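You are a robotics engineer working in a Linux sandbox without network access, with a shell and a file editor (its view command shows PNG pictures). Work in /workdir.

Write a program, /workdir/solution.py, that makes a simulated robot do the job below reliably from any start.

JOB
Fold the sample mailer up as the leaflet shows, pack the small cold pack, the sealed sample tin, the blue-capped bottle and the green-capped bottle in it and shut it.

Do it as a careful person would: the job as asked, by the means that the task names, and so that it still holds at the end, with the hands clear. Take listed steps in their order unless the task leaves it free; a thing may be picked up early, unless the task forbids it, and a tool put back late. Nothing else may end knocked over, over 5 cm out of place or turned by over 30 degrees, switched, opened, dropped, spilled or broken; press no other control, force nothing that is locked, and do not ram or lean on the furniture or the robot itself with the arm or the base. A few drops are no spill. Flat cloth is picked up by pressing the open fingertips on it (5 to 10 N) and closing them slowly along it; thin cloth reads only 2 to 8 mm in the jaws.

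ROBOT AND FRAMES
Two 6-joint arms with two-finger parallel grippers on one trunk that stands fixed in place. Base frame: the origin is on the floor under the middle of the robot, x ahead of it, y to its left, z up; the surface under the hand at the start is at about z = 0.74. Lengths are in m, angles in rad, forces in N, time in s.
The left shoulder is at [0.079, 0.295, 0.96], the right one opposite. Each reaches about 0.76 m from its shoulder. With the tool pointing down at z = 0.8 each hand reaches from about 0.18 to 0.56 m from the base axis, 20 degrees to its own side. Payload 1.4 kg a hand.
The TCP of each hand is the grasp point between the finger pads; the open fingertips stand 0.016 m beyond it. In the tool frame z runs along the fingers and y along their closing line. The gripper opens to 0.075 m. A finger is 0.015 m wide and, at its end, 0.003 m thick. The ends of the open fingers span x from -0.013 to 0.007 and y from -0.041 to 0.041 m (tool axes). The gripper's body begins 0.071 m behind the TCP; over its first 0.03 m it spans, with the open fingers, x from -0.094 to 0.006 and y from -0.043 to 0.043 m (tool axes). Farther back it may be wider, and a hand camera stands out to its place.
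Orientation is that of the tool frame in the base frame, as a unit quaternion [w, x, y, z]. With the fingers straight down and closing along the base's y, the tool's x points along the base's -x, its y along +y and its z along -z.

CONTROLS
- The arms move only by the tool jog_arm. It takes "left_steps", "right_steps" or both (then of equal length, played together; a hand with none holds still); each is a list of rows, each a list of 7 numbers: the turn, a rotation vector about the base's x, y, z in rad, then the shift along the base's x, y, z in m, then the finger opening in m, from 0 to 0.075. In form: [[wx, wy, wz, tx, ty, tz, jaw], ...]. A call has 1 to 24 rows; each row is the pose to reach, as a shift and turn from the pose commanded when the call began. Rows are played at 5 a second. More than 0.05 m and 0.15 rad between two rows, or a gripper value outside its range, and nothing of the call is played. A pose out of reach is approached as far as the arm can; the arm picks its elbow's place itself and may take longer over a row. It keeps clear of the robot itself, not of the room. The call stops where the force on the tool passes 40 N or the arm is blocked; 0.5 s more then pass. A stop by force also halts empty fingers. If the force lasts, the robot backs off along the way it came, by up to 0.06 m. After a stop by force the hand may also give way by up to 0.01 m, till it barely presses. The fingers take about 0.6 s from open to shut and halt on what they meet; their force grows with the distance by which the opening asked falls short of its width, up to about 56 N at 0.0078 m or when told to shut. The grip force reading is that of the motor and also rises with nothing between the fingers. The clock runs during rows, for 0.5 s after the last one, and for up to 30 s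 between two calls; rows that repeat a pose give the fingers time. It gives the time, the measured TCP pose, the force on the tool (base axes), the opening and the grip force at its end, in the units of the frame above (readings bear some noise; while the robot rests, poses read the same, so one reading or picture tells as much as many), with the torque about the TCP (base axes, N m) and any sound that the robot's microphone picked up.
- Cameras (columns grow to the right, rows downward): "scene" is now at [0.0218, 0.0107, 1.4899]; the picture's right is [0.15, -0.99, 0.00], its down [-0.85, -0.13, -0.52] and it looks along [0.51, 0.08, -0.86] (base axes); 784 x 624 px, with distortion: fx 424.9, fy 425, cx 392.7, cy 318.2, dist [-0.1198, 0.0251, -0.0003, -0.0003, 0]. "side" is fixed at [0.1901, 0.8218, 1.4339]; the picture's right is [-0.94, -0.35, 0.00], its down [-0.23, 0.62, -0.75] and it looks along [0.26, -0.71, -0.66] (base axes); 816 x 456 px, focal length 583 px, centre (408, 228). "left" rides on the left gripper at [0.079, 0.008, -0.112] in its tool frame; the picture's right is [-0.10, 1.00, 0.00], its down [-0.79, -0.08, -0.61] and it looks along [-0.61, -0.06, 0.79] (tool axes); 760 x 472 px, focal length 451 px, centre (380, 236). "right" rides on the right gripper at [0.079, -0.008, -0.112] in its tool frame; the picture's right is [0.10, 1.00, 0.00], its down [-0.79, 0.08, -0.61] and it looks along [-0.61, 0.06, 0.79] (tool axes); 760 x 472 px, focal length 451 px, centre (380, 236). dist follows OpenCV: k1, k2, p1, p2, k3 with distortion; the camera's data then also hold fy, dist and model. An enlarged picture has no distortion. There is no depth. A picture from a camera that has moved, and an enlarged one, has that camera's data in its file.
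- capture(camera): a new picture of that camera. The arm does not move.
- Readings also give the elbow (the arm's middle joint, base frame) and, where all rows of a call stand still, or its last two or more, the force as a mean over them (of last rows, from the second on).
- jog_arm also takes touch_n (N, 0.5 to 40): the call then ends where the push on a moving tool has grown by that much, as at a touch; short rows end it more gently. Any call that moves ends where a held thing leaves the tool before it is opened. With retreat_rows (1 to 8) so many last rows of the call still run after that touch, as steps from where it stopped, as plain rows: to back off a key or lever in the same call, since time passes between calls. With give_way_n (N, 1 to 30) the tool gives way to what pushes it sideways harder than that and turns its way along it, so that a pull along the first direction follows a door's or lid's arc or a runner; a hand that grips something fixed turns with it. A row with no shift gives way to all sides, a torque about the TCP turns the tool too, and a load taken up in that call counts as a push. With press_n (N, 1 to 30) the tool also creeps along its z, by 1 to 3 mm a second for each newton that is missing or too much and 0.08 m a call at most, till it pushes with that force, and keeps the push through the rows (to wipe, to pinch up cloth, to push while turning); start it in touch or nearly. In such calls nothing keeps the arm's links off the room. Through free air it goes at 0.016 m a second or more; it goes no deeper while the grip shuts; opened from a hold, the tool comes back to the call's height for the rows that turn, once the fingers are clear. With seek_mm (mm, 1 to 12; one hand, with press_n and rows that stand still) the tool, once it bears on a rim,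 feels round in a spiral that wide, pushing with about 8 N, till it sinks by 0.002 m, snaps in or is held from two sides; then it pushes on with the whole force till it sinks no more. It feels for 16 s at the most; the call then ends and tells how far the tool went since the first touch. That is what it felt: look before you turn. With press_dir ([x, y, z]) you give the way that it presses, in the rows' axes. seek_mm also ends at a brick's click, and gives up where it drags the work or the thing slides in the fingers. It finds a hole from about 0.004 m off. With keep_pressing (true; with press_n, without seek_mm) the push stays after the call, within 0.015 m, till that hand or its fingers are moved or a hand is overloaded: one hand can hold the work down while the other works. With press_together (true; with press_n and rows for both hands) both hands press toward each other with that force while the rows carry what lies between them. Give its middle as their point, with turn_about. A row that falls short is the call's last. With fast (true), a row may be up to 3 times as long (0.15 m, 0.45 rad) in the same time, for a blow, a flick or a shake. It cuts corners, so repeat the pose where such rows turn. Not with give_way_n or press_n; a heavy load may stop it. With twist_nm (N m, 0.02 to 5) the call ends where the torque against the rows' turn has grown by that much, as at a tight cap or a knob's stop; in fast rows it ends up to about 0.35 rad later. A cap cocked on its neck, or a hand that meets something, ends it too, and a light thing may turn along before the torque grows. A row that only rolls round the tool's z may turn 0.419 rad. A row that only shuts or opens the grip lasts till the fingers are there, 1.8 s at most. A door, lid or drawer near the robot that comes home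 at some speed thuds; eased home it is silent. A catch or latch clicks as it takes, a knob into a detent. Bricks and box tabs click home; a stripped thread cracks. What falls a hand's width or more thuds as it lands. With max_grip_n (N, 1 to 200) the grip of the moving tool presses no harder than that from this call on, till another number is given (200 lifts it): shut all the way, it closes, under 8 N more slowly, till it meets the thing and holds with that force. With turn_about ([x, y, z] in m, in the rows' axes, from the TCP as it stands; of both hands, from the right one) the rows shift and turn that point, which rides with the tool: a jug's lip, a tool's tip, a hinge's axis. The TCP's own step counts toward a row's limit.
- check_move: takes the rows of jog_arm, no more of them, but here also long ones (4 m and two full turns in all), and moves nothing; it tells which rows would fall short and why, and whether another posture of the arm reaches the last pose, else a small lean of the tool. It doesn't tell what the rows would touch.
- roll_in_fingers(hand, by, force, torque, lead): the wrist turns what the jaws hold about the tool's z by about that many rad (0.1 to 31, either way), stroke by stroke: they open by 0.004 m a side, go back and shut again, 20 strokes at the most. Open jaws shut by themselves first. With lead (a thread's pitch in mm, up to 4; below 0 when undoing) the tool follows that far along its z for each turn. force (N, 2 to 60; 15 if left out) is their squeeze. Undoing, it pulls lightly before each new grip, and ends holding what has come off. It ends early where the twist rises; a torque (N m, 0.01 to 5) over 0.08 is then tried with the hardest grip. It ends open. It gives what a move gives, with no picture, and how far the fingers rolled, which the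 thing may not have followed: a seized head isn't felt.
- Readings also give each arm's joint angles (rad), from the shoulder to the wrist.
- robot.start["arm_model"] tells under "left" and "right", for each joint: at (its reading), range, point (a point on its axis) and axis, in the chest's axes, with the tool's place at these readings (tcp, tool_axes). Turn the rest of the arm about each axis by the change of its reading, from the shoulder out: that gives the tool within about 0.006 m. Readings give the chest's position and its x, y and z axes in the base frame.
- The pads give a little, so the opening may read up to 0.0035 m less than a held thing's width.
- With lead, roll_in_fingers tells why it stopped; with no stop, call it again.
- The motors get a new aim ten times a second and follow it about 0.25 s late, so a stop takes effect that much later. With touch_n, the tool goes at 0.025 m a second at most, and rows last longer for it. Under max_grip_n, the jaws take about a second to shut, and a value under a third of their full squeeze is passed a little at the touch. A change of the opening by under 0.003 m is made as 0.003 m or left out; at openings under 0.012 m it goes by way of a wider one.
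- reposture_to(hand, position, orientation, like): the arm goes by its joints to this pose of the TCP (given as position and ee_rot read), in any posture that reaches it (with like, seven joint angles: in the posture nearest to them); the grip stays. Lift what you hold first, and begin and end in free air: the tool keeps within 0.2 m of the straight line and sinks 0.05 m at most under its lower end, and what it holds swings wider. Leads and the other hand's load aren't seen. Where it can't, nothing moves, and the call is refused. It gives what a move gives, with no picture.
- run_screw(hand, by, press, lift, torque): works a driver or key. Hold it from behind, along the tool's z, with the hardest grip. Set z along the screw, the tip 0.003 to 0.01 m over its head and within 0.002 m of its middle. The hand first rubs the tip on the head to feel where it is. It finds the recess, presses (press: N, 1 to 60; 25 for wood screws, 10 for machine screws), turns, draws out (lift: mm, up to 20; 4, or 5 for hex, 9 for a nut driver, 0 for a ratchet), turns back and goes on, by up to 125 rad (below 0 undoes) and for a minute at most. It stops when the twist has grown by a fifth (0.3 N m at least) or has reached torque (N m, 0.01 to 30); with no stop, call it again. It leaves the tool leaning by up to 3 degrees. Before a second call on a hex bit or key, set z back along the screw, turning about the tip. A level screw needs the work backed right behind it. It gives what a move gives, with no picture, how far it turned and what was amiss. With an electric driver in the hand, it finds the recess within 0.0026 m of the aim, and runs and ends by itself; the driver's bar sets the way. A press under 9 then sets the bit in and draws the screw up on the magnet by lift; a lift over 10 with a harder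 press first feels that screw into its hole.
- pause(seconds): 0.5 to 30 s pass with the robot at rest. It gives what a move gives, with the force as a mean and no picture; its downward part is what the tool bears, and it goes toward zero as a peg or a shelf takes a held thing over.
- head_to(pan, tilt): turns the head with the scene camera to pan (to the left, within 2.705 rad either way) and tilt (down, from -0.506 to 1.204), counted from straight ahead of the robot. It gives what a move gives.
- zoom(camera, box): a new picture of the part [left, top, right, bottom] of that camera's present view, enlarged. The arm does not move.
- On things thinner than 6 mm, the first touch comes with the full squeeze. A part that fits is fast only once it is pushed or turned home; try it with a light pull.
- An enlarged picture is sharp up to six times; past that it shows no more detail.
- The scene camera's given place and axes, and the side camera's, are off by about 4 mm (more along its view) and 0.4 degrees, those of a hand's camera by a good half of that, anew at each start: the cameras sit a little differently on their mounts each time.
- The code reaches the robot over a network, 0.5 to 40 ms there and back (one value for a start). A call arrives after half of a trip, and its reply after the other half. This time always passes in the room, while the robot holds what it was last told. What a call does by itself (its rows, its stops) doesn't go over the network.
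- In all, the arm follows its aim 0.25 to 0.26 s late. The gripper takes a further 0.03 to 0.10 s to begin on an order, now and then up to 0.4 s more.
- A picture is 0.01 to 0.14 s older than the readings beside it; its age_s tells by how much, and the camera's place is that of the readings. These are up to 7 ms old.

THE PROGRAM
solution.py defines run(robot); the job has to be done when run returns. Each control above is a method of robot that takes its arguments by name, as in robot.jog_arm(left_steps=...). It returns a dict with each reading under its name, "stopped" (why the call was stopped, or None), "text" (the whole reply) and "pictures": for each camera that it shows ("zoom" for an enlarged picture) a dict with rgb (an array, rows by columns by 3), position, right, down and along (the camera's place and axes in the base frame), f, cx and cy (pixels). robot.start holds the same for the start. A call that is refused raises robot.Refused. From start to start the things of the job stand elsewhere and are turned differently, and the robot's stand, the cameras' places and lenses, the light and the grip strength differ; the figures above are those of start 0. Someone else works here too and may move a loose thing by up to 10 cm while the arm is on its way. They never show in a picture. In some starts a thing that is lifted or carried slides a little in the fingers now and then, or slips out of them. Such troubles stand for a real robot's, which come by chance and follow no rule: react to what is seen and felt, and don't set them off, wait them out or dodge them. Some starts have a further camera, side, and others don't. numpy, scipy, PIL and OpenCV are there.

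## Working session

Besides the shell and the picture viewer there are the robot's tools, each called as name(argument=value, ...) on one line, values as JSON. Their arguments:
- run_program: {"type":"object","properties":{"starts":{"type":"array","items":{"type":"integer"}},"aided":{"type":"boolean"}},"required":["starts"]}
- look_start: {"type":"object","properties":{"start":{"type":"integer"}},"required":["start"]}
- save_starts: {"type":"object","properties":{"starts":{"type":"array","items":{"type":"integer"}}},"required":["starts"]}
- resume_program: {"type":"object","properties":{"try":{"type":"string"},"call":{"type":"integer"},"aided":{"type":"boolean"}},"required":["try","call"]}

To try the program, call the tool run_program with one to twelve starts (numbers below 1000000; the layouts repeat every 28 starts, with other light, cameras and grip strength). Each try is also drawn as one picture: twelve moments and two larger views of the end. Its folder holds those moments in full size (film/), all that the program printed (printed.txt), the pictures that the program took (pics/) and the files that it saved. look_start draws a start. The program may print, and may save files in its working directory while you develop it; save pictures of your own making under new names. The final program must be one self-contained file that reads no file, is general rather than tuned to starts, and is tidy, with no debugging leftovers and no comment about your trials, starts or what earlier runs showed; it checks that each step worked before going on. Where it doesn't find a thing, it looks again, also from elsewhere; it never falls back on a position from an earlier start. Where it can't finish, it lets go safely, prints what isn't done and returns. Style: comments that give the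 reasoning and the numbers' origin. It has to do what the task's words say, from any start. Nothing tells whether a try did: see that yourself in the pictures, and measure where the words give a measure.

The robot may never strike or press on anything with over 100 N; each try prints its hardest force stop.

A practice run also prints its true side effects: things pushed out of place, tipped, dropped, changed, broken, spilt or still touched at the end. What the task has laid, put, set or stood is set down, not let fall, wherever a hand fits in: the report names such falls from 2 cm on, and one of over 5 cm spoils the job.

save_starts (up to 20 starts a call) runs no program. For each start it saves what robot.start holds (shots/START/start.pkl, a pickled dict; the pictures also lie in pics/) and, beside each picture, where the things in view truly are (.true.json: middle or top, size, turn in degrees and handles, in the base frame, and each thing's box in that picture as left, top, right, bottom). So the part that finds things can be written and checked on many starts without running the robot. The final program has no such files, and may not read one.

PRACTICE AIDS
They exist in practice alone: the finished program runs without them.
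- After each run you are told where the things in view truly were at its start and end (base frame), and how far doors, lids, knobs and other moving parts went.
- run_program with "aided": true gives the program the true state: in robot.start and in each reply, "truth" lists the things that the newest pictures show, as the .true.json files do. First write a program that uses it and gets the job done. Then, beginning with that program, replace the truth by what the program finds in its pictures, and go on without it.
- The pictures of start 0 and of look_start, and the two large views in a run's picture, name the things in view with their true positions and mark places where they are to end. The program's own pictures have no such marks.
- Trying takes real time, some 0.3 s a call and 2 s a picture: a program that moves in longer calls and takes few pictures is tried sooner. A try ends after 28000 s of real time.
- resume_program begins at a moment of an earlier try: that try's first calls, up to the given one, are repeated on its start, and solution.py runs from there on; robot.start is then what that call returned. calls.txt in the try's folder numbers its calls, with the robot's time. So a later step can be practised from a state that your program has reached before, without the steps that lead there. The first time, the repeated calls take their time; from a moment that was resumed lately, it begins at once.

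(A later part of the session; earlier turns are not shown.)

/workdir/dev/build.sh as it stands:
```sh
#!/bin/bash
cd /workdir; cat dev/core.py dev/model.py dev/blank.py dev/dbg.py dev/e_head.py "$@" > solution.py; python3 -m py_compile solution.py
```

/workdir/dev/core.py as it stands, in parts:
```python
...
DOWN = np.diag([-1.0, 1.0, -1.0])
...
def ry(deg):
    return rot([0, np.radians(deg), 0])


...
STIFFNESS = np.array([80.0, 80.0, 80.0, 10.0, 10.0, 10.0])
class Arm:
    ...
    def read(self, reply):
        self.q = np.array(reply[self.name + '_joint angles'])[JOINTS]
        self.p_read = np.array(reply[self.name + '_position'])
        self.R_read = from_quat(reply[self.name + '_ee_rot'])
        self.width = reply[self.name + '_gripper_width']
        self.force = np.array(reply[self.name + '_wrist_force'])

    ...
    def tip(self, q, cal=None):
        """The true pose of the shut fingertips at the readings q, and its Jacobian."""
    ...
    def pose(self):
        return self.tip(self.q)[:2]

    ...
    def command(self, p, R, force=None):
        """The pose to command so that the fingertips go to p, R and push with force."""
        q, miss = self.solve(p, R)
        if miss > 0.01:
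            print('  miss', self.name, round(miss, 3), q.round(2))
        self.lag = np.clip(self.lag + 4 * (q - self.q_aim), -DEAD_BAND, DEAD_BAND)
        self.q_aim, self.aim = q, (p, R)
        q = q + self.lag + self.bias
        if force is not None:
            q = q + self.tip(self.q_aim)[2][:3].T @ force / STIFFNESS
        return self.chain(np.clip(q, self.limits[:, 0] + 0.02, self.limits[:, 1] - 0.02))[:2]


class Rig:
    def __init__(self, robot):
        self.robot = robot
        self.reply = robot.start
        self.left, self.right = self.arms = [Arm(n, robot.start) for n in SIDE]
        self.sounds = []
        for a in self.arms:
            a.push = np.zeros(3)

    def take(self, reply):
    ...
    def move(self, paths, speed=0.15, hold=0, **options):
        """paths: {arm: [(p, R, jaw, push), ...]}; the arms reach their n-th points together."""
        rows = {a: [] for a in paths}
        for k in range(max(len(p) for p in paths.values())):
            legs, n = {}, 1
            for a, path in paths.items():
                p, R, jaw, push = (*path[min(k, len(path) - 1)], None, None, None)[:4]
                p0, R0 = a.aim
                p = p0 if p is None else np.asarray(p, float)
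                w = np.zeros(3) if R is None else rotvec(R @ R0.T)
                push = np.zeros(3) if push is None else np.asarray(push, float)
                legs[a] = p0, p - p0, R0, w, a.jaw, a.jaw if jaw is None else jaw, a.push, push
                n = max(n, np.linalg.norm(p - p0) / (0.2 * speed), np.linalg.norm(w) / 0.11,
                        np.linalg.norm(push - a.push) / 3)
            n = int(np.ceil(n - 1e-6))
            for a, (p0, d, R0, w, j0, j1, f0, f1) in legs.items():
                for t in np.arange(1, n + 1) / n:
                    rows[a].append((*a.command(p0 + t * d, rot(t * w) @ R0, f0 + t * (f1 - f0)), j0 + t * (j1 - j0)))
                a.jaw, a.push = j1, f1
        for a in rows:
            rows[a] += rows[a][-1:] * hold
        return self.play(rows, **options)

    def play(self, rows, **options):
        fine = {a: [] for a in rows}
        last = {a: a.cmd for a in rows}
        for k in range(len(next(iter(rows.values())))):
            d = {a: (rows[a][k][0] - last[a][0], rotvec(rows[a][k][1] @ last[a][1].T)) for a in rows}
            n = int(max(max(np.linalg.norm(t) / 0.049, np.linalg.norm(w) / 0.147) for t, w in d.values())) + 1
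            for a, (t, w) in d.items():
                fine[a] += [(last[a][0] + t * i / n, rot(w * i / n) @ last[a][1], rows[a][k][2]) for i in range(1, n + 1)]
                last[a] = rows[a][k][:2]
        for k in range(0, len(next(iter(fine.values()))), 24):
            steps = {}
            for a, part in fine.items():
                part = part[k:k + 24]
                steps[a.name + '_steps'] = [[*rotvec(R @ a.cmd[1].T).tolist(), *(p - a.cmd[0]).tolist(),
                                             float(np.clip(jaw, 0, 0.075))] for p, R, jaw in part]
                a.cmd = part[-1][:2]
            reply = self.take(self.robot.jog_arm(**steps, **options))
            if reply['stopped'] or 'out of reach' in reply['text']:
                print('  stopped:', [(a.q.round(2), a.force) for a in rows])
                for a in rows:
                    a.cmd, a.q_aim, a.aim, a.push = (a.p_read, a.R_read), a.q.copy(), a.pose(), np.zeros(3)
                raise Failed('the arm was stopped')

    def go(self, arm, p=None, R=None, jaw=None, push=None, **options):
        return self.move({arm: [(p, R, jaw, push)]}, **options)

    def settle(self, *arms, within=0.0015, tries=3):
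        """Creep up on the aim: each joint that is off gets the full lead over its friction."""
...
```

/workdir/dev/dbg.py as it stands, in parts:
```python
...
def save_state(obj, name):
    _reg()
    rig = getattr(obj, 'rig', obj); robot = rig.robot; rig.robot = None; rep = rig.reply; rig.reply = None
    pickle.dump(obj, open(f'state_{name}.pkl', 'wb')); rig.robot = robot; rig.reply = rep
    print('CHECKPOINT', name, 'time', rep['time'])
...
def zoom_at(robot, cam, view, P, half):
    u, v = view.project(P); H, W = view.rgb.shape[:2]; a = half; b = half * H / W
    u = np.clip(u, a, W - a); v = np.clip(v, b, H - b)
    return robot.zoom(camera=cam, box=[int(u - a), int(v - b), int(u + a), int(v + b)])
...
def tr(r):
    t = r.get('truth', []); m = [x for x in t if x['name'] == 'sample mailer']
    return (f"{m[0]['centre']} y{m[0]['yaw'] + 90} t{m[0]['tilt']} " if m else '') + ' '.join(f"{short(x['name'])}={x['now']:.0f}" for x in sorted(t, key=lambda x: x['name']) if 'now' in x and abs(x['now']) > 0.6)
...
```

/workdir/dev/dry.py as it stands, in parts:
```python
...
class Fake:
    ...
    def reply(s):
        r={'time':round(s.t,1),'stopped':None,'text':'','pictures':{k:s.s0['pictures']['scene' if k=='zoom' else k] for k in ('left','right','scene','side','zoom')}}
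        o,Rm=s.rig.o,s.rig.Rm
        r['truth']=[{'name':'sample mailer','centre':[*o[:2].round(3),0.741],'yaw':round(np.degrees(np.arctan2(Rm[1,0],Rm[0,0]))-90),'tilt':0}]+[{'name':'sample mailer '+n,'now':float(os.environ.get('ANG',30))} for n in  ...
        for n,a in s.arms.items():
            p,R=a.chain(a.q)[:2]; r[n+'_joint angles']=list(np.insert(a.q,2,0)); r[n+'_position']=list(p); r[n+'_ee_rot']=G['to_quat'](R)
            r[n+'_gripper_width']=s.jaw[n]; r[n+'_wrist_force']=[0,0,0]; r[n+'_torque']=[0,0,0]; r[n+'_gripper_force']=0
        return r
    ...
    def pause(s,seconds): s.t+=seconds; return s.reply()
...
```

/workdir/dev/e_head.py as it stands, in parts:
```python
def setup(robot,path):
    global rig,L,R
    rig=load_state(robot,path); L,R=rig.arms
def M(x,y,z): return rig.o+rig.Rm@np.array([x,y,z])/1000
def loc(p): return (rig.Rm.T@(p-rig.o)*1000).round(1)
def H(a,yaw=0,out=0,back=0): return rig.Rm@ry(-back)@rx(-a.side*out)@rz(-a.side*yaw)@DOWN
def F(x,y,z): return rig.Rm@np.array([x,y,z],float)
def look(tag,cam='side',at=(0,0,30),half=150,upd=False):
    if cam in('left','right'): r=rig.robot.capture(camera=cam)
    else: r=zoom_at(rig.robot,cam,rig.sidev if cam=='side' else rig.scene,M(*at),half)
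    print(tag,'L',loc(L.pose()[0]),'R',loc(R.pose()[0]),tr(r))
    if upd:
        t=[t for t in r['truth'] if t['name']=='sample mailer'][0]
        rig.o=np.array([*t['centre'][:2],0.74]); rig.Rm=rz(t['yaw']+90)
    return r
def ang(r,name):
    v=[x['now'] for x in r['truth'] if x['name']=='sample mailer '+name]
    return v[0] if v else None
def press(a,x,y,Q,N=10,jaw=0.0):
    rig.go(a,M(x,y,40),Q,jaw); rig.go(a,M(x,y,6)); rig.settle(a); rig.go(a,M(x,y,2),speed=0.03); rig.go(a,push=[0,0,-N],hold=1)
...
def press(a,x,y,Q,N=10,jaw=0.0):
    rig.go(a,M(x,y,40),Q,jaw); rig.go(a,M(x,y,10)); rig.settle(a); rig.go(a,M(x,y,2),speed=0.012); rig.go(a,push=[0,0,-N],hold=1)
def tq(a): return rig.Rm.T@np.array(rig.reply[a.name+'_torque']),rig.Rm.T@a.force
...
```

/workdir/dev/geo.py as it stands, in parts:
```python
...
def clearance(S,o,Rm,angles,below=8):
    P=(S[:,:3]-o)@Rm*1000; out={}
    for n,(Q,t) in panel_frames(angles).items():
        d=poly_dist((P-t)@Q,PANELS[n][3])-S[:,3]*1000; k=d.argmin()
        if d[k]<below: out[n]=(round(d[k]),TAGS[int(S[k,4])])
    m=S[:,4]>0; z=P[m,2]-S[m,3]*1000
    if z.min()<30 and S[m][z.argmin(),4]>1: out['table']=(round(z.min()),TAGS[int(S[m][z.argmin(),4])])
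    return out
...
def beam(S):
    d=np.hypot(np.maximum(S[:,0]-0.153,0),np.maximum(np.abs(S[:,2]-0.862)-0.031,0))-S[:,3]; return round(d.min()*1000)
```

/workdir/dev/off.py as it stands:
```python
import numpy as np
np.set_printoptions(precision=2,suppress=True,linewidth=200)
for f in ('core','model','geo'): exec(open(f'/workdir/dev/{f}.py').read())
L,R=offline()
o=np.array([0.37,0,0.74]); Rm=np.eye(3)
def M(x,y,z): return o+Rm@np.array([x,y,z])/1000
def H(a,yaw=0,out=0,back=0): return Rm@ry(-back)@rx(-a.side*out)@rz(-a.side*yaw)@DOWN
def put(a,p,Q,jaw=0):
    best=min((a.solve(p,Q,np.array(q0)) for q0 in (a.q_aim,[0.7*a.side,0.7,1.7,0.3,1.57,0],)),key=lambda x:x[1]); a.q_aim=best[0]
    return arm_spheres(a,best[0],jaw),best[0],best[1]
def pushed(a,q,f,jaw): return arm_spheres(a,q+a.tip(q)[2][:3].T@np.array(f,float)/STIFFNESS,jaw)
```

```bash
cd /workdir; python3 - <<'EOF'
s=open('dev/core.py').read()
s=s.replace("q = q + self.tip(self.q_aim)[2][:3].T @ force / STIFFNESS","q = q + self.tip(self.q_aim)[2].T @ force / STIFFNESS")
s=s.replace("push = np.zeros(3) if push is None else np.asarray(push, float)","push = np.r_[[] if push is None else push, np.zeros(6)][:6]")
s=s.replace("            a.push = np.zeros(3)\n","            a.push = np.zeros(6)\n").replace("a.pose(), np.zeros(3)\n","a.pose(), np.zeros(6)\n")
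open('dev/core.py','w').write(s)
s=open('dev/e_head.py').read()
s=s.replace("L,R=rig.arms\ndef M(","L,R=rig.arms\n    for a in rig.arms: a.push=np.r_[a.push,np.zeros(6)][:6]\ndef M(")
open('dev/e_head.py','w').write(s)
EOF
cat > dev/x.py <<'EOF'
def wrench(f,r): return np.r_[f,np.cross(r,f)]
def span(a,y,out,grip,N,upto,sp=0.04):
    Q0=ry(-2.3)@H(a,90,out,0); s=np.sign(Q0[0,1])          # s*y axis points to the inner finger
    cx=0.007 if out>3 else -0.003
    inner=lambda Q,w: Q@[cx,s*w/2,0]
    piv=M(-49,y,3)
    p=piv-inner(Q0,0.075)
    rig.go(a,p+[0,0,0.04],Q0,0.075); rig.go(a,p+[0,0,0.006]); rig.settle(a)
    rig.go(a,p-[0,0,0.001],speed=0.012); rig.go(a,push=wrench([0,0,-10],Q0@[cx,0,0]),hold=1)
    print('down',loc(a.pose()[0]),tq(a))
    w=0.0705; p=piv-inner(Q0,w)-[0,0,0.001]
    rig.go(a,p,None,None,wrench([0,0,-N],inner(Q0,0.03)))
    a.jaw=0; rig.go(a,push=a.push,hold=5,max_grip_n=grip); print('shut',a.width,rig.reply[a.name+'_gripper_force'],loc(a.pose()[0]))
    now=0
    for to in upto:
        path=[]
        for ph in np.arange(now+2.5,to+1,2.5):
            Q=rig.Rm@ry(ph)@rig.Rm.T@Q0; m=min(ph,20)/20*0.3
            path.append((piv-inner(Q,w)-[0,0,0.001],Q,0,wrench([0,0,-N],inner(Q,w))+np.r_[0,0,0,F(0,m,0)]))
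        rig.move({a:path},hold=1); now=to
        r=zoom_at(rig.robot,'side',rig.sidev,M(-80,y,30),100); print(to,round(a.width,4),loc(a.pose()[0]+inner(a.pose()[1],a.width)),tr(r))
    a.jaw=0.075; rig.go(a,push=a.push,hold=2); rig.go(a,a.aim[0]+F(-0.012,0,0.004)); rig.go(a,a.aim[0]+F(0,0,0.06),H(a,90,out,0))
    r=zoom_at(rig.robot,'side',rig.sidev,M(-80,y,30),100); print('rel',tr(r)); return ang(r,'front wall') or 0
@guard
def run(robot):
    setup(robot,'/workdir/runs/022_start0/state_sq.pkl')
    rig.go(R,[0.35,-0.33,0.88],DOWN)
    for out,grip,N in ((12,12,20),(0,16,24)):
        if span(L,50,out,grip,N,(10,20,30,35))>6: break
    else: return
    save_state(rig,'span')
EOF
dev/build.sh dev/x.py; python3 dev/dry.py | grep -E "DRY|miss|dry|Error"
```

```text
  miss left 0.011 [ 0.66  1.18  0.91  1.48  1.24 -0.96]
  miss left 0.011 [ 0.66  1.18  0.91  1.48  1.24 -0.96]
  miss left 0.011 [ 0.66  1.17  0.92  1.48  1.24 -0.96]
  miss left 0.011 [ 0.66  1.17  0.92  1.48  1.24 -0.96]
  miss left 0.011 [ 0.66  1.17  0.92  1.48  1.24 -0.95]
  miss left 0.01 [ 0.66  1.17  0.93  1.48  1.24 -0.95]
  miss left 0.01 [ 0.67  1.16  0.93  1.48  1.23 -0.95]
dry time 45 calls 33
```

```bash
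cd /workdir; sed -i 's/((12,12,20),(0,16,24))/((15,12,20),(0,16,24))/; s/(10,20,30,35)/(10,20,30,32.5)/' dev/x.py; dev/build.sh dev/x.py; python3 dev/dry.py | grep -E "DRY|miss|dry|Error"
```

```text
dry time 45 calls 33
```

resume_program(try="runs/022_start0", call=86, aided=true)

```text
start 0: the program ran to its end; ended at 140 s after 22 calls; force stops 0; side effects: none; picture: runs/026_start0/film.png
truly, at the start (base frame, m): sample mailer middle [0.434, 0.024, 0.741], turned -102.0 degrees; small cold pack middle [0.553, -0.292, 0.749], turned -42.0 degrees; sample mailer inside top [0.438, 0.023, 0.743], turned -102.0 degrees; sealed sample tin middle [0.346, -0.294, 0.751], turned 144.0 degrees; blue-capped bottle middle [0.389, 0.423, 0.753], turned -12.0 degrees; green-capped bottle middle [0.626, 0.329, 0.753], turned -111.0 degrees; sample mailer right front ear middle [0.324, -0.079, 0.741], turned to -0.0 degrees (shut 90.0, open 0.0); sample mailer left front ear middle [0.377, 0.163, 0.741], turned to -0.0 degrees (shut 90.0, open 0.0); sample mailer right outer wall middle [0.405, -0.109, 0.741], turned to -0.0 degrees (shut 90.0, open 0.0); sample mailer right wall top middle [0.397, -0.144, 0.741], turned to 0.0 degrees (shut 90.0, open 0.0); sample mailer right inner wall middle [0.39, -0.179, 0.741], turned to 0.0 degrees (shut 90.0, open 0.0); sample mailer front wall middle [0.35, 0.042, 0.741], turned to 0.0 degrees (shut 90.0, open 0.0); sample mailer left wall top middle [0.47, 0.192, 0.741], turned to 0.0 degrees (shut 90.0, open 0.0); sample mailer left outer wall middle [0.463, 0.157, 0.741], turned to -0.0 degrees (shut 90.0, open 0.0); sample mailer left inner wall middle [0.478, 0.226, 0.741], turned to 0.0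 degrees (shut 90.0, open 0.0); sample mailer right back ear middle [0.49, -0.115, 0.741], turned to 0.0 degrees (shut 90.0, open 0.0)
truly, at the end (base frame, m): sample mailer middle [0.413, -0.011, 0.742], turned -86.0 degrees; small cold pack middle [0.553, -0.292, 0.749], turned -42.0 degrees; sample mailer inside top [0.417, -0.01, 0.743], turned -86.0 degrees; sealed sample tin middle [0.346, -0.294, 0.751], turned 144.0 degrees; blue-capped bottle middle [0.389, 0.423, 0.753], turned -12.0 degrees; green-capped bottle middle [0.626, 0.329, 0.753], turned -111.0 degrees; sample mailer front wall middle [0.327, -0.017, 0.746], turned to 8.2 degrees (shut 90.0, open 0.0); sample mailer left front ear middle [0.319, 0.106, 0.746], turned to 0.1 degrees (shut 90.0, open 0.0); sample mailer left outer wall middle [0.402, 0.125, 0.742], turned to 0.1 degrees (shut 90.0, open 0.0); sample mailer left wall top middle [0.4, 0.161, 0.742], turned to 0.4 degrees (shut 90.0, open 0.0); sample mailer right front ear middle [0.338, -0.141, 0.746], turned to 0.0 degrees (shut 90.0, open 0.0); sample mailer back wall middle [0.499, -0.004, 0.742], turned to -0.2 degrees (shut 90.0, open 0.0); sample mailer left inner wall middle [0.397, 0.196, 0.742], turned to 0.0 degrees (shut 90.0, open 0.0); sample mailer right inner wall middle [0.429, -0.217, 0.742], turned to -0.0 degrees (shut 90.0, open 0.0); sample mailer left back ear middle [0.488, 0.119, 0.742], turned to 0.1 degrees (shut 90.0, open 0.0); sample mailer right outer wall middle [0.423, -0.146, 0.742], turned to 0.0 degrees (shut 90.0, open 0.0)
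truly, parts that move: sample mailer right front ear turns from 90 (shut) to 0 (open) degrees: -0 at the start, -0 to -0 on the way, 0 at the end; sample mailer left front ear turns from 90 (shut) to 0 (open) degrees: -0 at the start, -0 to 0.1 on the way, 0.1 at the end; sample mailer right outer wall turns from 90 (shut) to 0 (open) degrees: -0 at the start, -0 to 0.1 on the way, 0 at the end; sample mailer right wall top turns from 90 (shut) to 0 (open) degrees: 0 at the start, 0 to 0.2 on the way, 0.2 at the end; sample mailer right inner wall turns from 90 (shut) to 0 (open) degrees: 0 at the start, 0 to 0 on the way, -0 at the end; sample mailer front wall turns from 90 (shut) to 0 (open) degrees: 0 at the start, 0 to 21.8 on the way, 8.2 at the end; sample mailer left wall top turns from 90 (shut) to 0 (open) degrees: 0 at the start, 0 to 0.4 on the way, 0.4 at the end; sample mailer left outer wall turns from 90 (shut) to 0 (open) degrees: -0 at the start, -0 to 0.1 on the way, 0.1 at the end
down [-87.3  44.5   2.2] (array([-0.0574,  0.3622, -0.02  ]), array([-0.4683,  0.9169, 13.2   ]))
shut 0.0699 13.8 [-86.9  46.6   1.4]
10 0.0694 [-52.7  53.2   1.6] [0.419, -0.013, 0.741] y2.0 t0 FW=11
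20 0.0689 [-51.5  51.5   1.9] [0.419, -0.013, 0.741] y2.0 t0 FW=22
30 0.0521 [-58.8  51.9   2.6] [0.42, -0.012, 0.742] y2.0 t0 FW=8
32.5 0.0265 [-67.6  50.5   2.7] [0.413, -0.011, 0.742] y4.0 t0 FW=8
rel [0.413, -0.011, 0.742] y4.0 t0 FW=8
CHECKPOINT span time 140.0
```

```bash
cd /workdir; tail -2 runs/026_start0/calls.txt
cat > dev/x.py <<'EOF'
def wrench(f,r): return np.r_[f,np.cross(r,f)]
def pk(y=70): return zoom_at(rig.robot,'side',rig.sidev,M(-70,y,30),100)
def fw(r): return ang(r,'front wall')
@guard
def run(robot):
    setup(robot,'/workdir/runs/026_start0/state_span.pkl')
    rig.go(L,M(-100,130,80)); look('start','scene',half=200,upd=True)
    press(R,10,-60,H(R,90,38,8),18)
    Q=H(L,90,20,22); y=68
    T=lambda al,r: M(-54-r*np.cos(np.radians(al)),y,1.5+r*np.sin(np.radians(al)))
    rig.go(L,T(25,95),Q,0,max_grip_n=200); rig.go(L,T(4,76)); rig.settle(L); rig.go(L,T(0,74),speed=0.012)
    rig.go(L,T(0,66),push=F(2,0,-1),speed=0.02); rig.go(L,T(0,65),push=F(5,0,0),hold=1); print('in',loc(L.pose()[0]),tr(pk()))
    now=0
    rr=lambda al: np.interp(al,[0,30,50,70],[65,63,58,52])
    ff=lambda al: F(5,0,np.interp(al,[0,20,60,90,130],[0,2.5,2,0,-3]))
    QQ=lambda al: H(L,90,20,np.interp(al,[0,70,110],[22,22,5]))
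    for al,wait in ((30,0),(50,0),(70,0),(90,0),(90,10),(110,0),(130,0)):
        rig.move({L:[(T(t,rr(t)),QQ(t),0,ff(t)) for t in np.arange(now,al+1,5)]},speed=0.04,hold=3); t1=tq(L)[1]
        if wait: rig.pause(wait)
        r=pk(); a1=fw(r); p=loc(L.pose()[0])
        if a1<15: print(tr(r),p); return
        now=max(al-75,0); rig.move({L:[(T(t,rr(t)),QQ(t)) for t in np.arange(al,now-1,-5)]+[(T(now,rr(now)+5),)]},speed=0.06)
        a2=fw(pk()); rig.pause(3); r=pk(); print('==',al,wait,p,t1.round(1),a1,'->',a2,'->',fw(r),tr(r))
    save_state(rig,'fw')
EOF
dev/build.sh dev/x.py; ANG=30 python3 dev/dry.py | grep -E "DRY|miss|dry|Error"
```

```text
107 140.0 s jog_arm
108 140.0 s zoom
dry time 107 calls 30
```

resume_program(try="runs/026_start0", call=108, aided=true)

```text
start 0: the program ran to its end; ended at 161 s after 18 calls; force stops 0; side effects: ml box is still touched; picture: runs/027_start0/film.png
truly, at the start (base frame, m): sample mailer middle [0.434, 0.024, 0.741], turned -102.0 degrees; small cold pack middle [0.553, -0.292, 0.749], turned -42.0 degrees; sample mailer inside top [0.438, 0.023, 0.743], turned -102.0 degrees; sealed sample tin middle [0.346, -0.294, 0.751], turned 144.0 degrees; blue-capped bottle middle [0.389, 0.423, 0.753], turned -12.0 degrees; green-capped bottle middle [0.626, 0.329, 0.753], turned -111.0 degrees; sample mailer right front ear middle [0.324, -0.079, 0.741], turned to -0.0 degrees (shut 90.0, open 0.0); sample mailer left front ear middle [0.377, 0.163, 0.741], turned to -0.0 degrees (shut 90.0, open 0.0); sample mailer right outer wall middle [0.405, -0.109, 0.741], turned to -0.0 degrees (shut 90.0, open 0.0); sample mailer right wall top middle [0.397, -0.144, 0.741], turned to 0.0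 degrees (shut 90.0, open 0.0); sample mailer right inner wall middle [0.39, -0.179, 0.741], turned to 0.0 degrees (shut 90.0, open 0.0); sample mailer front wall middle [0.35, 0.042, 0.741], turned to 0.0 degrees (shut 90.0, open 0.0); sample mailer left wall top middle [0.47, 0.192, 0.741], turned to 0.0 degrees (shut 90.0, open 0.0); sample mailer left outer wall middle [0.463, 0.157, 0.741], turned to -0.0 degrees (shut 90.0, open 0.0); sample mailer left inner wall middle [0.478, 0.226, 0.741], turned to 0.0 degrees (shut 90.0, open 0.0); sample mailer right back ear middle [0.49, -0.115, 0.741], turned to 0.0 degrees (shut 90.0, open 0.0)
truly, at the end (base frame, m): sample mailer middle [0.421, -0.009, 0.741], turned -90.0 degrees; sample mailer inside top [0.425, -0.009, 0.743], turned -90.0 degrees; sealed sample tin middle [0.346, -0.294, 0.751], turned 144.0 degrees; blue-capped bottle middle [0.389, 0.423, 0.753], turned -12.0 degrees; green-capped bottle middle [0.626, 0.329, 0.753], turned -111.0 degrees; sample mailer right outer wall middle [0.422, -0.145, 0.742], turned to 0.1 degrees (shut 90.0, open 0.0); sample mailer front wall middle [0.335, -0.009, 0.748], turned to 10.9 degrees (shut 90.0, open 0.0); sample mailer right back ear middle [0.507, -0.132, 0.742], turned to 0.1 degrees (shut 90.0, open 0.0); sample mailer left front ear middle [0.335, 0.114, 0.747], turned to 0.1 degrees (shut 90.0, open 0.0); sample mailer right wall top middle [0.422, -0.181, 0.742], turned to 0.2 degrees (shut 90.0, open 0.0); sample mailer back wall middle [0.507, -0.008, 0.742], turned to 0.1 degrees (shut 90.0, open 0.0); sample mailer right front ear middle [0.337, -0.133, 0.747], turned to 0.0 degrees (shut 90.0, open 0.0); sample mailer right inner wall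 middle [0.422, -0.216, 0.742], turned to -0.0 degrees (shut 90.0, open 0.0); sample mailer left outer wall middle [0.419, 0.127, 0.742], turned to 0.1 degrees (shut 90.0, open 0.0); sample mailer left wall top middle [0.419, 0.163, 0.742], turned to 0.3 degrees (shut 90.0, open 0.0); sample mailer right lid wing middle [0.593, -0.123, 0.742], turned to 0.0 degrees (shut 90.0, open 0.0)
truly, parts that move: sample mailer right front ear turns from 90 (shut) to 0 (open) degrees: -0 at the start, -0 to -0 on the way, 0 at the end; sample mailer left front ear turns from 90 (shut) to 0 (open) degrees: -0 at the start, -0 to 0.1 on the way, 0.1 at the end; sample mailer right outer wall turns from 90 (shut) to 0 (open) degrees: -0 at the start, -0 to 0.1 on the way, 0.1 at the end; sample mailer right wall top turns from 90 (shut) to 0 (open) degrees: 0 at the start, 0 to 0.2 on the way, 0.2 at the end; sample mailer right inner wall turns from 90 (shut) to 0 (open) degrees: 0 at the start, 0 to 0 on the way, -0 at the end; sample mailer front wall turns from 90 (shut) to 0 (open) degrees: 0 at the start, 0 to 21.8 on the way, 10.9 at the end; sample mailer left wall top turns from 90 (shut) to 0 (open) degrees: 0 at the start, 0 to 0.4 on the way, 0.3 at the end; sample mailer left outer wall turns from 90 (shut) to 0 (open) degrees: -0 at the start, -0 to 0.1 on the way, 0.1 at the end
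start L [-98.7 129.3  81.8] R [ -79.3 -314.5  140.2] [0.413, -0.011, 0.742] y4.0 t0 FW=8
in [-116.3   68.     1.6] [0.415, -0.01, 0.741] y4.0 t0 FW=8
[0.421, -0.009, 0.741] y0.0 t0 FW=11 [-77.8  52.3  60.7]
```

```bash
cd /workdir
cat > /tmp/a.py <<'EOF'
exec(open('/workdir/dev/off.py').read())
for x0 in (0.36,0.42):
  o=np.array([x0,0,0.74])
  for (hx,hy,ho,hb),(py,po) in (((30,0,40,0),(20,35)),((30,-10,42,0),(20,40)),((40,10,42,-10),(20,35)),((30,-20,40,0),(30,30)),((30,-30,40,8),(30,35))):
    SR,qR,m0=put(R,M(hx,hy,3),H(R,90,ho,hb)); SRp=pushed(R,qR,[0,0,-25],0); out=[]
    for al,back in ((0,20),(45,20),(90,10),(120,-5)):
        S,q,m=put(L,M(-54-56*np.cos(np.radians(al)),py,2+56*np.sin(np.radians(al))),H(L,90,po,back)); Sp=pushed(L,q,[6,0,0],0)
        out.append(f"{al}: m{m*1000:.0f} g{gap(S,SR)[0]} {gap(Sp,SRp)} b{beam(S)} {clearance(S,o,Rm,{},0)}")
    print(x0,hx,hy,ho,hb,py,po,f'm{m0*1000:.0f}',clearance(SR,o,Rm,{'front wall':120},5)); print('    ',' | '.join(out))
EOF
python3 /tmp/a.py
```

```text
0.36 30 0 40 0 20 35 m0 {'base': (-3, 'tip')}
     0: m0 g95 (40, 'tip', 'body') b11 {'front wall': (-3, 'tip')} | 45: m0 g79 (37, 'tip', 'body') b30 {} | 90: m0 g35 (39, 'finger', 'wrist') b91 {} | 120: m0 g-11 (38, 'finger', 'wrist') b145 {}
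0.36 30 -10 42 0 20 40 m0 {'base': (-3, 'tip')}
     0: m0 g99 (50, 'tip', 'finger') b11 {'front wall': (-3, 'tip')} | 45: m0 g87 (49, 'tip', 'body') b29 {} | 90: m0 g41 (60, 'tip', 'body') b91 {} | 120: m0 g2 (60, 'tip', 'body') b144 {}
0.36 40 10 42 -10 20 35 m0 {'base': (-3, 'tip')}
     0: m0 g125 (64, 'tip', 'body') b11 {'front wall': (-3, 'tip')} | 45: m0 g108 (53, 'tip', 'body') b30 {} | 90: m0 g57 (39, 'tip', 'body') b91 {} | 120: m0 g7 (27, 'finger', 'wrist') b145 {}
0.36 30 -20 40 0 30 30 m0 {'base': (-3, 'tip')}
     0: m0 g98 (60, 'finger', 'body') b11 {'front wall': (-3, 'tip')} | 45: m0 g86 (59, 'tip', 'body') b30 {} | 90: m0 g40 (55, 'finger', 'wrist') b91 {} | 120: m0 g-1 (55, 'finger', 'wrist') b145 {}
0.36 30 -30 40 8 30 35 m0 {'base': (-3, 'tip'), 'front wall': (3, 'body')}
     0: m0 g86 (67, 'tip', 'finger') b11 {'front wall': (-3, 'tip')} | 45: m0 g80 (74, 'tip', 'body') b30 {} | 90: m0 g37 (78, 'finger', 'wrist') b91 {} | 120: m0 g13 (84, 'finger', 'wrist') b145 {}
0.42 30 0 40 0 20 35 m0 {'base': (-3, 'tip')}
     0: m0 g95 (31, 'tip', 'body') b54 {'front wall': (-3, 'tip')} | 45: m0 g79 (43, 'tip', 'body') b90 {} | 90: m0 g35 (40, 'finger', 'wrist') b150 {} | 120: m0 g-11 (36, 'finger', 'wrist') b205 {}
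0.42 30 -10 42 0 20 40 m0 {'base': (-3, 'tip')}
     0: m0 g99 (44, 'tip', 'body') b46 {'front wall': (-3, 'tip')} | 45: m0 g87 (53, 'tip', 'body') b88 {} | 90: m0 g41 (65, 'finger', 'wrist') b150 {} | 120: m0 g2 (61, 'finger', 'wrist') b204 {}
0.42 40 10 42 -10 20 35 m0 {'base': (-3, 'tip')}
     0: m0 g125 (55, 'tip', 'body') b54 {'front wall': (-3, 'tip')} | 45: m0 g108 (56, 'tip', 'body') b90 {} | 90: m0 g57 (52, 'tip', 'body') b150 {} | 120: m0 g7 (29, 'finger', 'wrist') b205 {}
0.42 30 -20 40 0 30 30 m0 {'base': (-3, 'tip')}
     0: m0 g98 (54, 'tip', 'body') b61 {'front wall': (-3, 'tip')} | 45: m0 g86 (61, 'tip', 'body') b90 {} | 90: m0 g40 (54, 'finger', 'wrist') b150 {} | 120: m0 g-1 (52, 'finger', 'wrist') b205 {}
0.42 30 -30 40 8 30 35 m0 {'base': (-3, 'tip'), 'front wall': (3, 'body')}
     0: m0 g86 (64, 'tip', 'finger') b54 {'front wall': (-3, 'tip')} | 45: m0 g80 (78, 'tip', 'body') b90 {} | 90: m0 g37 (76, 'finger', 'wrist') b150 {} | 120: m0 g13 (83, 'finger', 'wrist') b205 {}
```

```bash
cd /workdir; python3 - <<'EOF'
s=open('dev/x.py').read()
s=s.replace("press(R,10,-60,H(R,90,38,8),18)","press(R,35,-15,H(R,90,42,0),24)").replace("Q=H(L,90,20,22); y=68","Q=H(L,90,36,22); y=20")
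s=s.replace("QQ=lambda al: H(L,90,20,np.interp(al,[0,70,110],[22,22,5]))","QQ=lambda al: Q")
s=s.replace("((30,0),(50,0),(70,0),(90,0),(90,10),(110,0),(130,0))","((60,0),(75,0),(90,0),(90,10),(110,0),(130,0))")
s=s.replace("[65,63,58,52]","[65,61,55,50]").replace("speed=0.04,hold=3","speed=0.06,hold=3").replace("F(5,0,np.interp(al,[0,20,60,90,130],[0,2.5,2,0,-3]))","F(np.interp(al,[0,20,60,130],[5,6,5,3]),0,np.interp(al,[0,20,60,90,130],[0,1.5,1.5,0,-2]))")
s=s.replace("T(4,76)","T(8,76)").replace("T(0,74),speed","T(3,74),speed").replace("T(0,66)","T(3,66)").replace("T(0,65)","T(3,65)").replace("now=0\n","now=3\n").replace("max(al-75,0)","max(al-75,3)")
open('dev/x.py','w').write(s)
EOF
dev/build.sh dev/x.py; ANG=30 python3 dev/dry.py | grep -E "DRY|miss|dry|Error"
```

```text
dry time 99 calls 28
```

resume_program(try="runs/026_start0", call=108, aided=true)

```text
start 0: the program ran to its end; ended at 239 s after 49 calls; force stops 0; side effects: ml box is still touched; picture: runs/028_start0/film.png
truly, at the start (base frame, m): sample mailer middle [0.434, 0.024, 0.741], turned -102.0 degrees; small cold pack middle [0.553, -0.292, 0.749], turned -42.0 degrees; sample mailer inside top [0.438, 0.023, 0.743], turned -102.0 degrees; sealed sample tin middle [0.346, -0.294, 0.751], turned 144.0 degrees; blue-capped bottle middle [0.389, 0.423, 0.753], turned -12.0 degrees; green-capped bottle middle [0.626, 0.329, 0.753], turned -111.0 degrees; sample mailer right front ear middle [0.324, -0.079, 0.741], turned to -0.0 degrees (shut 90.0, open 0.0); sample mailer left front ear middle [0.377, 0.163, 0.741], turned to -0.0 degrees (shut 90.0, open 0.0); sample mailer right outer wall middle [0.405, -0.109, 0.741], turned to -0.0 degrees (shut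 90.0, open 0.0); sample mailer right wall top middle [0.397, -0.144, 0.741], turned to 0.0 degrees (shut 90.0, open 0.0); sample mailer right inner wall middle [0.39, -0.179, 0.741], turned to 0.0 degrees (shut 90.0, open 0.0); sample mailer front wall middle [0.35, 0.042, 0.741], turned to 0.0 degrees (shut 90.0, open 0.0); sample mailer left wall top middle [0.47, 0.192, 0.741], turned to 0.0 degrees (shut 90.0, open 0.0); sample mailer left outer wall middle [0.463, 0.157, 0.741], turned to -0.0 degrees (shut 90.0, open 0.0); sample mailer left inner wall middle [0.478, 0.226, 0.741], turned to 0.0 degrees (shut 90.0, open 0.0); sample mailer right back ear middle [0.49, -0.115, 0.741], turned to 0.0 degrees (shut 90.0, open 0.0)
truly, at the end (base frame, m): sample mailer middle [0.414, -0.01, 0.741], turned -86.0 degrees; small cold pack middle [0.553, -0.292, 0.749], turned -42.0 degrees; sample mailer inside top [0.418, -0.009, 0.743], turned -86.0 degrees; sealed sample tin middle [0.346, -0.294, 0.751], turned 144.0 degrees; blue-capped bottle middle [0.389, 0.423, 0.753], turned -12.0 degrees; green-capped bottle middle [0.626, 0.329, 0.753], turned -111.0 degrees; sample mailer front wall middle [0.351, -0.014, 0.773], turned to 74.1 degrees (shut 90.0, open 0.0); sample mailer back wall middle [0.5, -0.003, 0.741], turned to 0.0 degrees (shut 90.0, open 0.0); sample mailer left front ear middle [0.342, 0.109, 0.771], turned to -1.4 degrees (shut 90.0, open 0.0); sample mailer right back ear middle [0.508, -0.127, 0.742], turned to 0.1 degrees (shut 90.0, open 0.0); sample mailer right outer wall middle [0.424, -0.145, 0.741], turned to 0.0 degrees (shut 90.0, open 0.0); sample mailer right front ear middle [0.36, -0.138, 0.771], turned to -1.4 degrees (shut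 90.0, open 0.0); sample mailer lid middle [0.585, 0.003, 0.742], turned to -0.0 degrees (shut 90.0, open 0.0); sample mailer right wall top middle [0.427, -0.181, 0.742], turned to 0.2 degrees (shut 90.0, open 0.0); sample mailer left outer wall middle [0.404, 0.126, 0.742], turned to 0.0 degrees (shut 90.0, open 0.0); sample mailer left back ear middle [0.49, 0.12, 0.742], turned to 0.1 degrees (shut 90.0, open 0.0)
truly, parts that move: sample mailer right front ear turns from 90 (shut) to 0 (open) degrees: -0 at the start, -1.4 to -0 on the way, -1.4 at the end; sample mailer left front ear turns from 90 (shut) to 0 (open) degrees: -0 at the start, -1.4 to 0.1 on the way, -1.4 at the end; sample mailer right outer wall turns from 90 (shut) to 0 (open) degrees: -0 at the start, -0 to -0 on the way, 0 at the end; sample mailer right wall top turns from 90 (shut) to 0 (open) degrees: 0 at the start, 0 to 0.2 on the way, 0.2 at the end; sample mailer right inner wall turns from 90 (shut) to 0 (open) degrees: 0 at the start, 0 to 0 on the way, -0 at the end; sample mailer front wall turns from 90 (shut) to 0 (open) degrees: 0 at the start, 0 to 134.8 on the way, 74.1 at the end; sample mailer left wall top turns from 90 (shut) to 0 (open) degrees: 0 at the start, 0 to 0.4 on the way, 0.4 at the end; sample mailer left outer wall turns from 90 (shut) to 0 (open) degrees: -0 at the start, -0 to 0.1 on the way, 0 at the end
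start L [-99.2 130.   80.9] R [ -79.3 -314.5  140.2] [0.413, -0.011, 0.742] y4.0 t0 FW=8
in [-119.3   21.4    3.1] [0.413, -0.01, 0.741] y4.0 t0 FW=7
== 60 0 [-102.    21.8   39.7] [-11.3   3.9   2.1] 41.1 -> 13.5 -> 13.6 [0.413, -0.01, 0.741] y4.0 t0 FW=14
== 75 0 [-61.   20.2  53.9] [-5.2  1.4  0.7] 84.6 -> 42.1 -> 42.1 [0.414, -0.01, 0.741] y4.0 t0 FW=42
== 90 0 [-48.3  17.8  57. ] [-5.4  0.6  1. ] 98.0 -> 50.0 -> 50.0 [0.414, -0.01, 0.741] y4.0 t0 FW=50
== 90 10 [-41.2  17.   59.4] [-3.8  1.2  0.6] 104.5 -> 60.8 -> 60.8 [0.414, -0.01, 0.741] y4.0 t0 FW=61
== 110 0 [-26.4  16.   55.8] [-3.7  1.3  0.7] 119.6 -> 65.7 -> 65.7 [0.414, -0.01, 0.741] y4.0 t0 FW=66
== 130 0 [-13.3  18.4  46.4] [-3.8  1.2  2.7] 134.8 -> 74.1 -> 74.1 [0.414, -0.01, 0.741] y4.0 t0 FW=74 LFE=-1 RFE=-1
CHECKPOINT fw time 239.4
```

```bash
cd /workdir
tail -1 runs/028_start0/calls.txt
cat > dev/x.py <<'EOF'
def pk(y=70): return zoom_at(rig.robot,'side',rig.sidev,M(-70,y,30),100)
def fw(r): return ang(r,'front wall')
@guard
def run(robot):
    setup(robot,'/workdir/runs/028_start0/state_fw.pkl')
    Q=H(L,90,36,22); y=20
    T=lambda al,r=50: M(-54-r*np.cos(np.radians(al)),y,1.5+r*np.sin(np.radians(al)))
    ff=lambda al: F(np.interp(al,[0,20,60,130],[5,6,5,3]),0,np.interp(al,[0,20,60,90,130],[0,1.5,1.5,0,-2]))
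    rig.pause(30); print('rest 30 s',fw(pk()))
    now=55
    for al,wait in ((110,30),(110,30),(110,1),(130,10),(130,30)):
        rig.move({L:[(T(t),Q,0,ff(t)) for t in np.arange(now,al+1,5)]},speed=0.08,hold=3); a0=fw(pk()); f0=tq(L)[1]
        rig.pause(wait); a1=fw(pk()); f1=tq(L)[1]
        now=55; rig.move({L:[(T(t),Q) for t in np.arange(al,now-1,-5)]},speed=0.08)
        print('==',al,wait,a0,f0.round(1),a1,f1.round(1),'->',fw(pk()))
    rig.pause(30); print('rest 30 s',fw(pk()))
    rig.go(R,M(35,-15,3)); rig.go(R,M(35,-100,90)); 
    # bend back with the other hand is not needed: press it flat now
    rig.go(R,M(35,-130,60),H(R,90,42,0)); press(R,35,-130,H(R,90,42,0),20)
    Q2=H(L,90,30,10)
    rig.move({L:[(T(t),Q,0,ff(t)) for t in np.arange(now,131,5)]+[(T(t,45),Q2,0,F(1,0,-5)) for t in (140,150,160,170)]+[(None,None,0,F(0,0,-12))]},speed=0.06,hold=3); print('flat',fw(pk()),loc(L.pose()[0]),tq(L))
    rig.move({L:[(T(t),Q2) for t in np.arange(165,59,-5)]},speed=0.06); print('->',tr(pk()))
EOF
dev/build.sh dev/x.py; ANG=30 python3 dev/dry.py | grep -E "DRY|miss|dry|Error"
```

```text
157 239.4 s zoom
  DRY call 1: gap (15, 'finger', 'body') beam 103 miss 0.000 [479, 516]
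  DRY call 2: gap (20, 'finger', 'body') beam 97 miss 0.000 [479, 518]
  DRY call 3: gap (15, 'finger', 'body') beam 102 miss 0.000 [479, 516]
  DRY call 4: gap (20, 'finger', 'body') beam 97 miss 0.000 [479, 518]
  DRY call 5: gap (15, 'finger', 'body') beam 102 miss 0.000 [479, 516]
  DRY call 6: gap (20, 'finger', 'body') beam 97 miss 0.000 [479, 518]
  DRY call 7: gap (5, 'finger', 'body') beam 102 miss 0.000 [479, 516]
  DRY call 8: gap (8, 'finger', 'body') beam 97 miss 0.000 [479, 518]
  DRY call 9: gap (5, 'finger', 'body') beam 102 miss 0.000 [479, 516]
  DRY call 10: gap (8, 'finger', 'body') beam 97 miss 0.000 [479, 518]
dry time 223 calls 24
```

resume_program(try="runs/028_start0", call=157, aided=true)

```text
start 0: the program ran to its end; ended at 467 s after 49 calls; force stops 0; side effects: ml box front is still touched; ml box right side is still touched; picture: runs/029_start0/film.png
truly, at the start (base frame, m): sample mailer middle [0.434, 0.024, 0.741], turned -102.0 degrees; small cold pack middle [0.553, -0.292, 0.749], turned -42.0 degrees; sample mailer inside top [0.438, 0.023, 0.743], turned -102.0 degrees; sealed sample tin middle [0.346, -0.294, 0.751], turned 144.0 degrees; blue-capped bottle middle [0.389, 0.423, 0.753], turned -12.0 degrees; green-capped bottle middle [0.626, 0.329, 0.753], turned -111.0 degrees; sample mailer right front ear middle [0.324, -0.079, 0.741], turned to -0.0 degrees (shut 90.0, open 0.0); sample mailer left front ear middle [0.377, 0.163, 0.741], turned to -0.0 degrees (shut 90.0, open 0.0); sample mailer right outer wall middle [0.405, -0.109, 0.741], turned to -0.0 degrees (shut 90.0, open 0.0); sample mailer right wall top middle [0.397, -0.144, 0.741], turned to 0.0 degrees (shut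 90.0, open 0.0); sample mailer right inner wall middle [0.39, -0.179, 0.741], turned to 0.0 degrees (shut 90.0, open 0.0); sample mailer front wall middle [0.35, 0.042, 0.741], turned to 0.0 degrees (shut 90.0, open 0.0); sample mailer left wall top middle [0.47, 0.192, 0.741], turned to 0.0 degrees (shut 90.0, open 0.0); sample mailer left outer wall middle [0.463, 0.157, 0.741], turned to -0.0 degrees (shut 90.0, open 0.0); sample mailer left inner wall middle [0.478, 0.226, 0.741], turned to 0.0 degrees (shut 90.0, open 0.0); sample mailer right back ear middle [0.49, -0.115, 0.741], turned to 0.0 degrees (shut 90.0, open 0.0)
truly, at the end (base frame, m): sample mailer middle [0.414, -0.009, 0.742], turned -86.0 degrees; small cold pack middle [0.553, -0.292, 0.749], turned -42.0 degrees; sample mailer inside top [0.418, -0.009, 0.743], turned -86.0 degrees; sealed sample tin middle [0.346, -0.294, 0.751], turned 144.0 degrees; blue-capped bottle middle [0.389, 0.423, 0.753], turned -12.0 degrees; green-capped bottle middle [0.626, 0.329, 0.753], turned -111.0 degrees; sample mailer right outer wall middle [0.424, -0.145, 0.741], turned to -0.1 degrees (shut 90.0, open 0.0); sample mailer front wall middle [0.343, -0.014, 0.769], turned to 57.7 degrees (shut 90.0, open 0.0); sample mailer right wall top middle [0.427, -0.18, 0.741], turned to 0.6 degrees (shut 90.0, open 0.0); sample mailer right back ear middle [0.508, -0.126, 0.742], turned to 0.1 degrees (shut 90.0, open 0.0); sample mailer right inner wall middle [0.429, -0.215, 0.742], turned to -0.1 degrees (shut 90.0, open 0.0); sample mailer left front ear middle [0.334, 0.109, 0.768], turned to -1.1 degrees (shut 90.0, open 0.0); sample mailer right front ear middle [0.352, -0.138, 0.768], turned to -1.1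 degrees (shut 90.0, open 0.0); sample mailer right lid wing middle [0.594, -0.112, 0.742], turned to 0.0 degrees (shut 90.0, open 0.0); sample mailer left outer wall middle [0.404, 0.127, 0.742], turned to 0.0 degrees (shut 90.0, open 0.0); sample mailer back wall middle [0.5, -0.002, 0.741], turned to 0.0 degrees (shut 90.0, open 0.0)
truly, parts that move: sample mailer right front ear turns from 90 (shut) to 0 (open) degrees: -0 at the start, -1.4 to -0 on the way, -1.1 at the end; sample mailer left front ear turns from 90 (shut) to 0 (open) degrees: -0 at the start, -1.4 to 0.1 on the way, -1.1 at the end; sample mailer right outer wall turns from 90 (shut) to 0 (open) degrees: -0 at the start, -0.1 to -0 on the way, -0.1 at the end; sample mailer right wall top turns from 90 (shut) to 0 (open) degrees: 0 at the start, 0 to 0.6 on the way, 0.6 at the end; sample mailer right inner wall turns from 90 (shut) to 0 (open) degrees: 0 at the start, -0.1 to 0 on the way, -0.1 at the end; sample mailer front wall turns from 90 (shut) to 0 (open) degrees: 0 at the start, 0 to 134.8 on the way, 57.7 at the end; sample mailer left wall top turns from 90 (shut) to 0 (open) degrees: 0 at the start, 0 to 0.4 on the way, 0.2 at the end; sample mailer left outer wall turns from 90 (shut) to 0 (open) degrees: -0 at the start, -0 to 0.1 on the way, 0 at the end
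rest 30 s 74.0
== 110 30 121.6 [-3.9  1.2  0.8] 122.5 [-3.5  0.9  1.4] -> 74.1
== 110 30 74.1 [-2.2  0.9  1.1] 74.0 [-2.  -0.2  0.7] -> 56.5
== 110 1 58.1 [-1.3  0.5  0.5] 58.1 [-1.9  1.1  0.5] -> 56.0
== 130 10 58.1 [-2.1  1.4  0.7] 58.1 [-2.2  1.3  0.8] -> 56.2
== 130 30 58.1 [-1.6  1.   1.4] 58.2 [-0.   1.2  0.5] -> 56.7
rest 30 s 55.6
flat 58.1 [-22.7  35.9   4.1] (array([-0.0548, -0.0663, -0.02  ]), array([-4.2728,  3.4064, 17.    ]))
-> [0.414, -0.009, 0.742] y4.0 t0 FW=58 LFE=-1 RFE=-1
```

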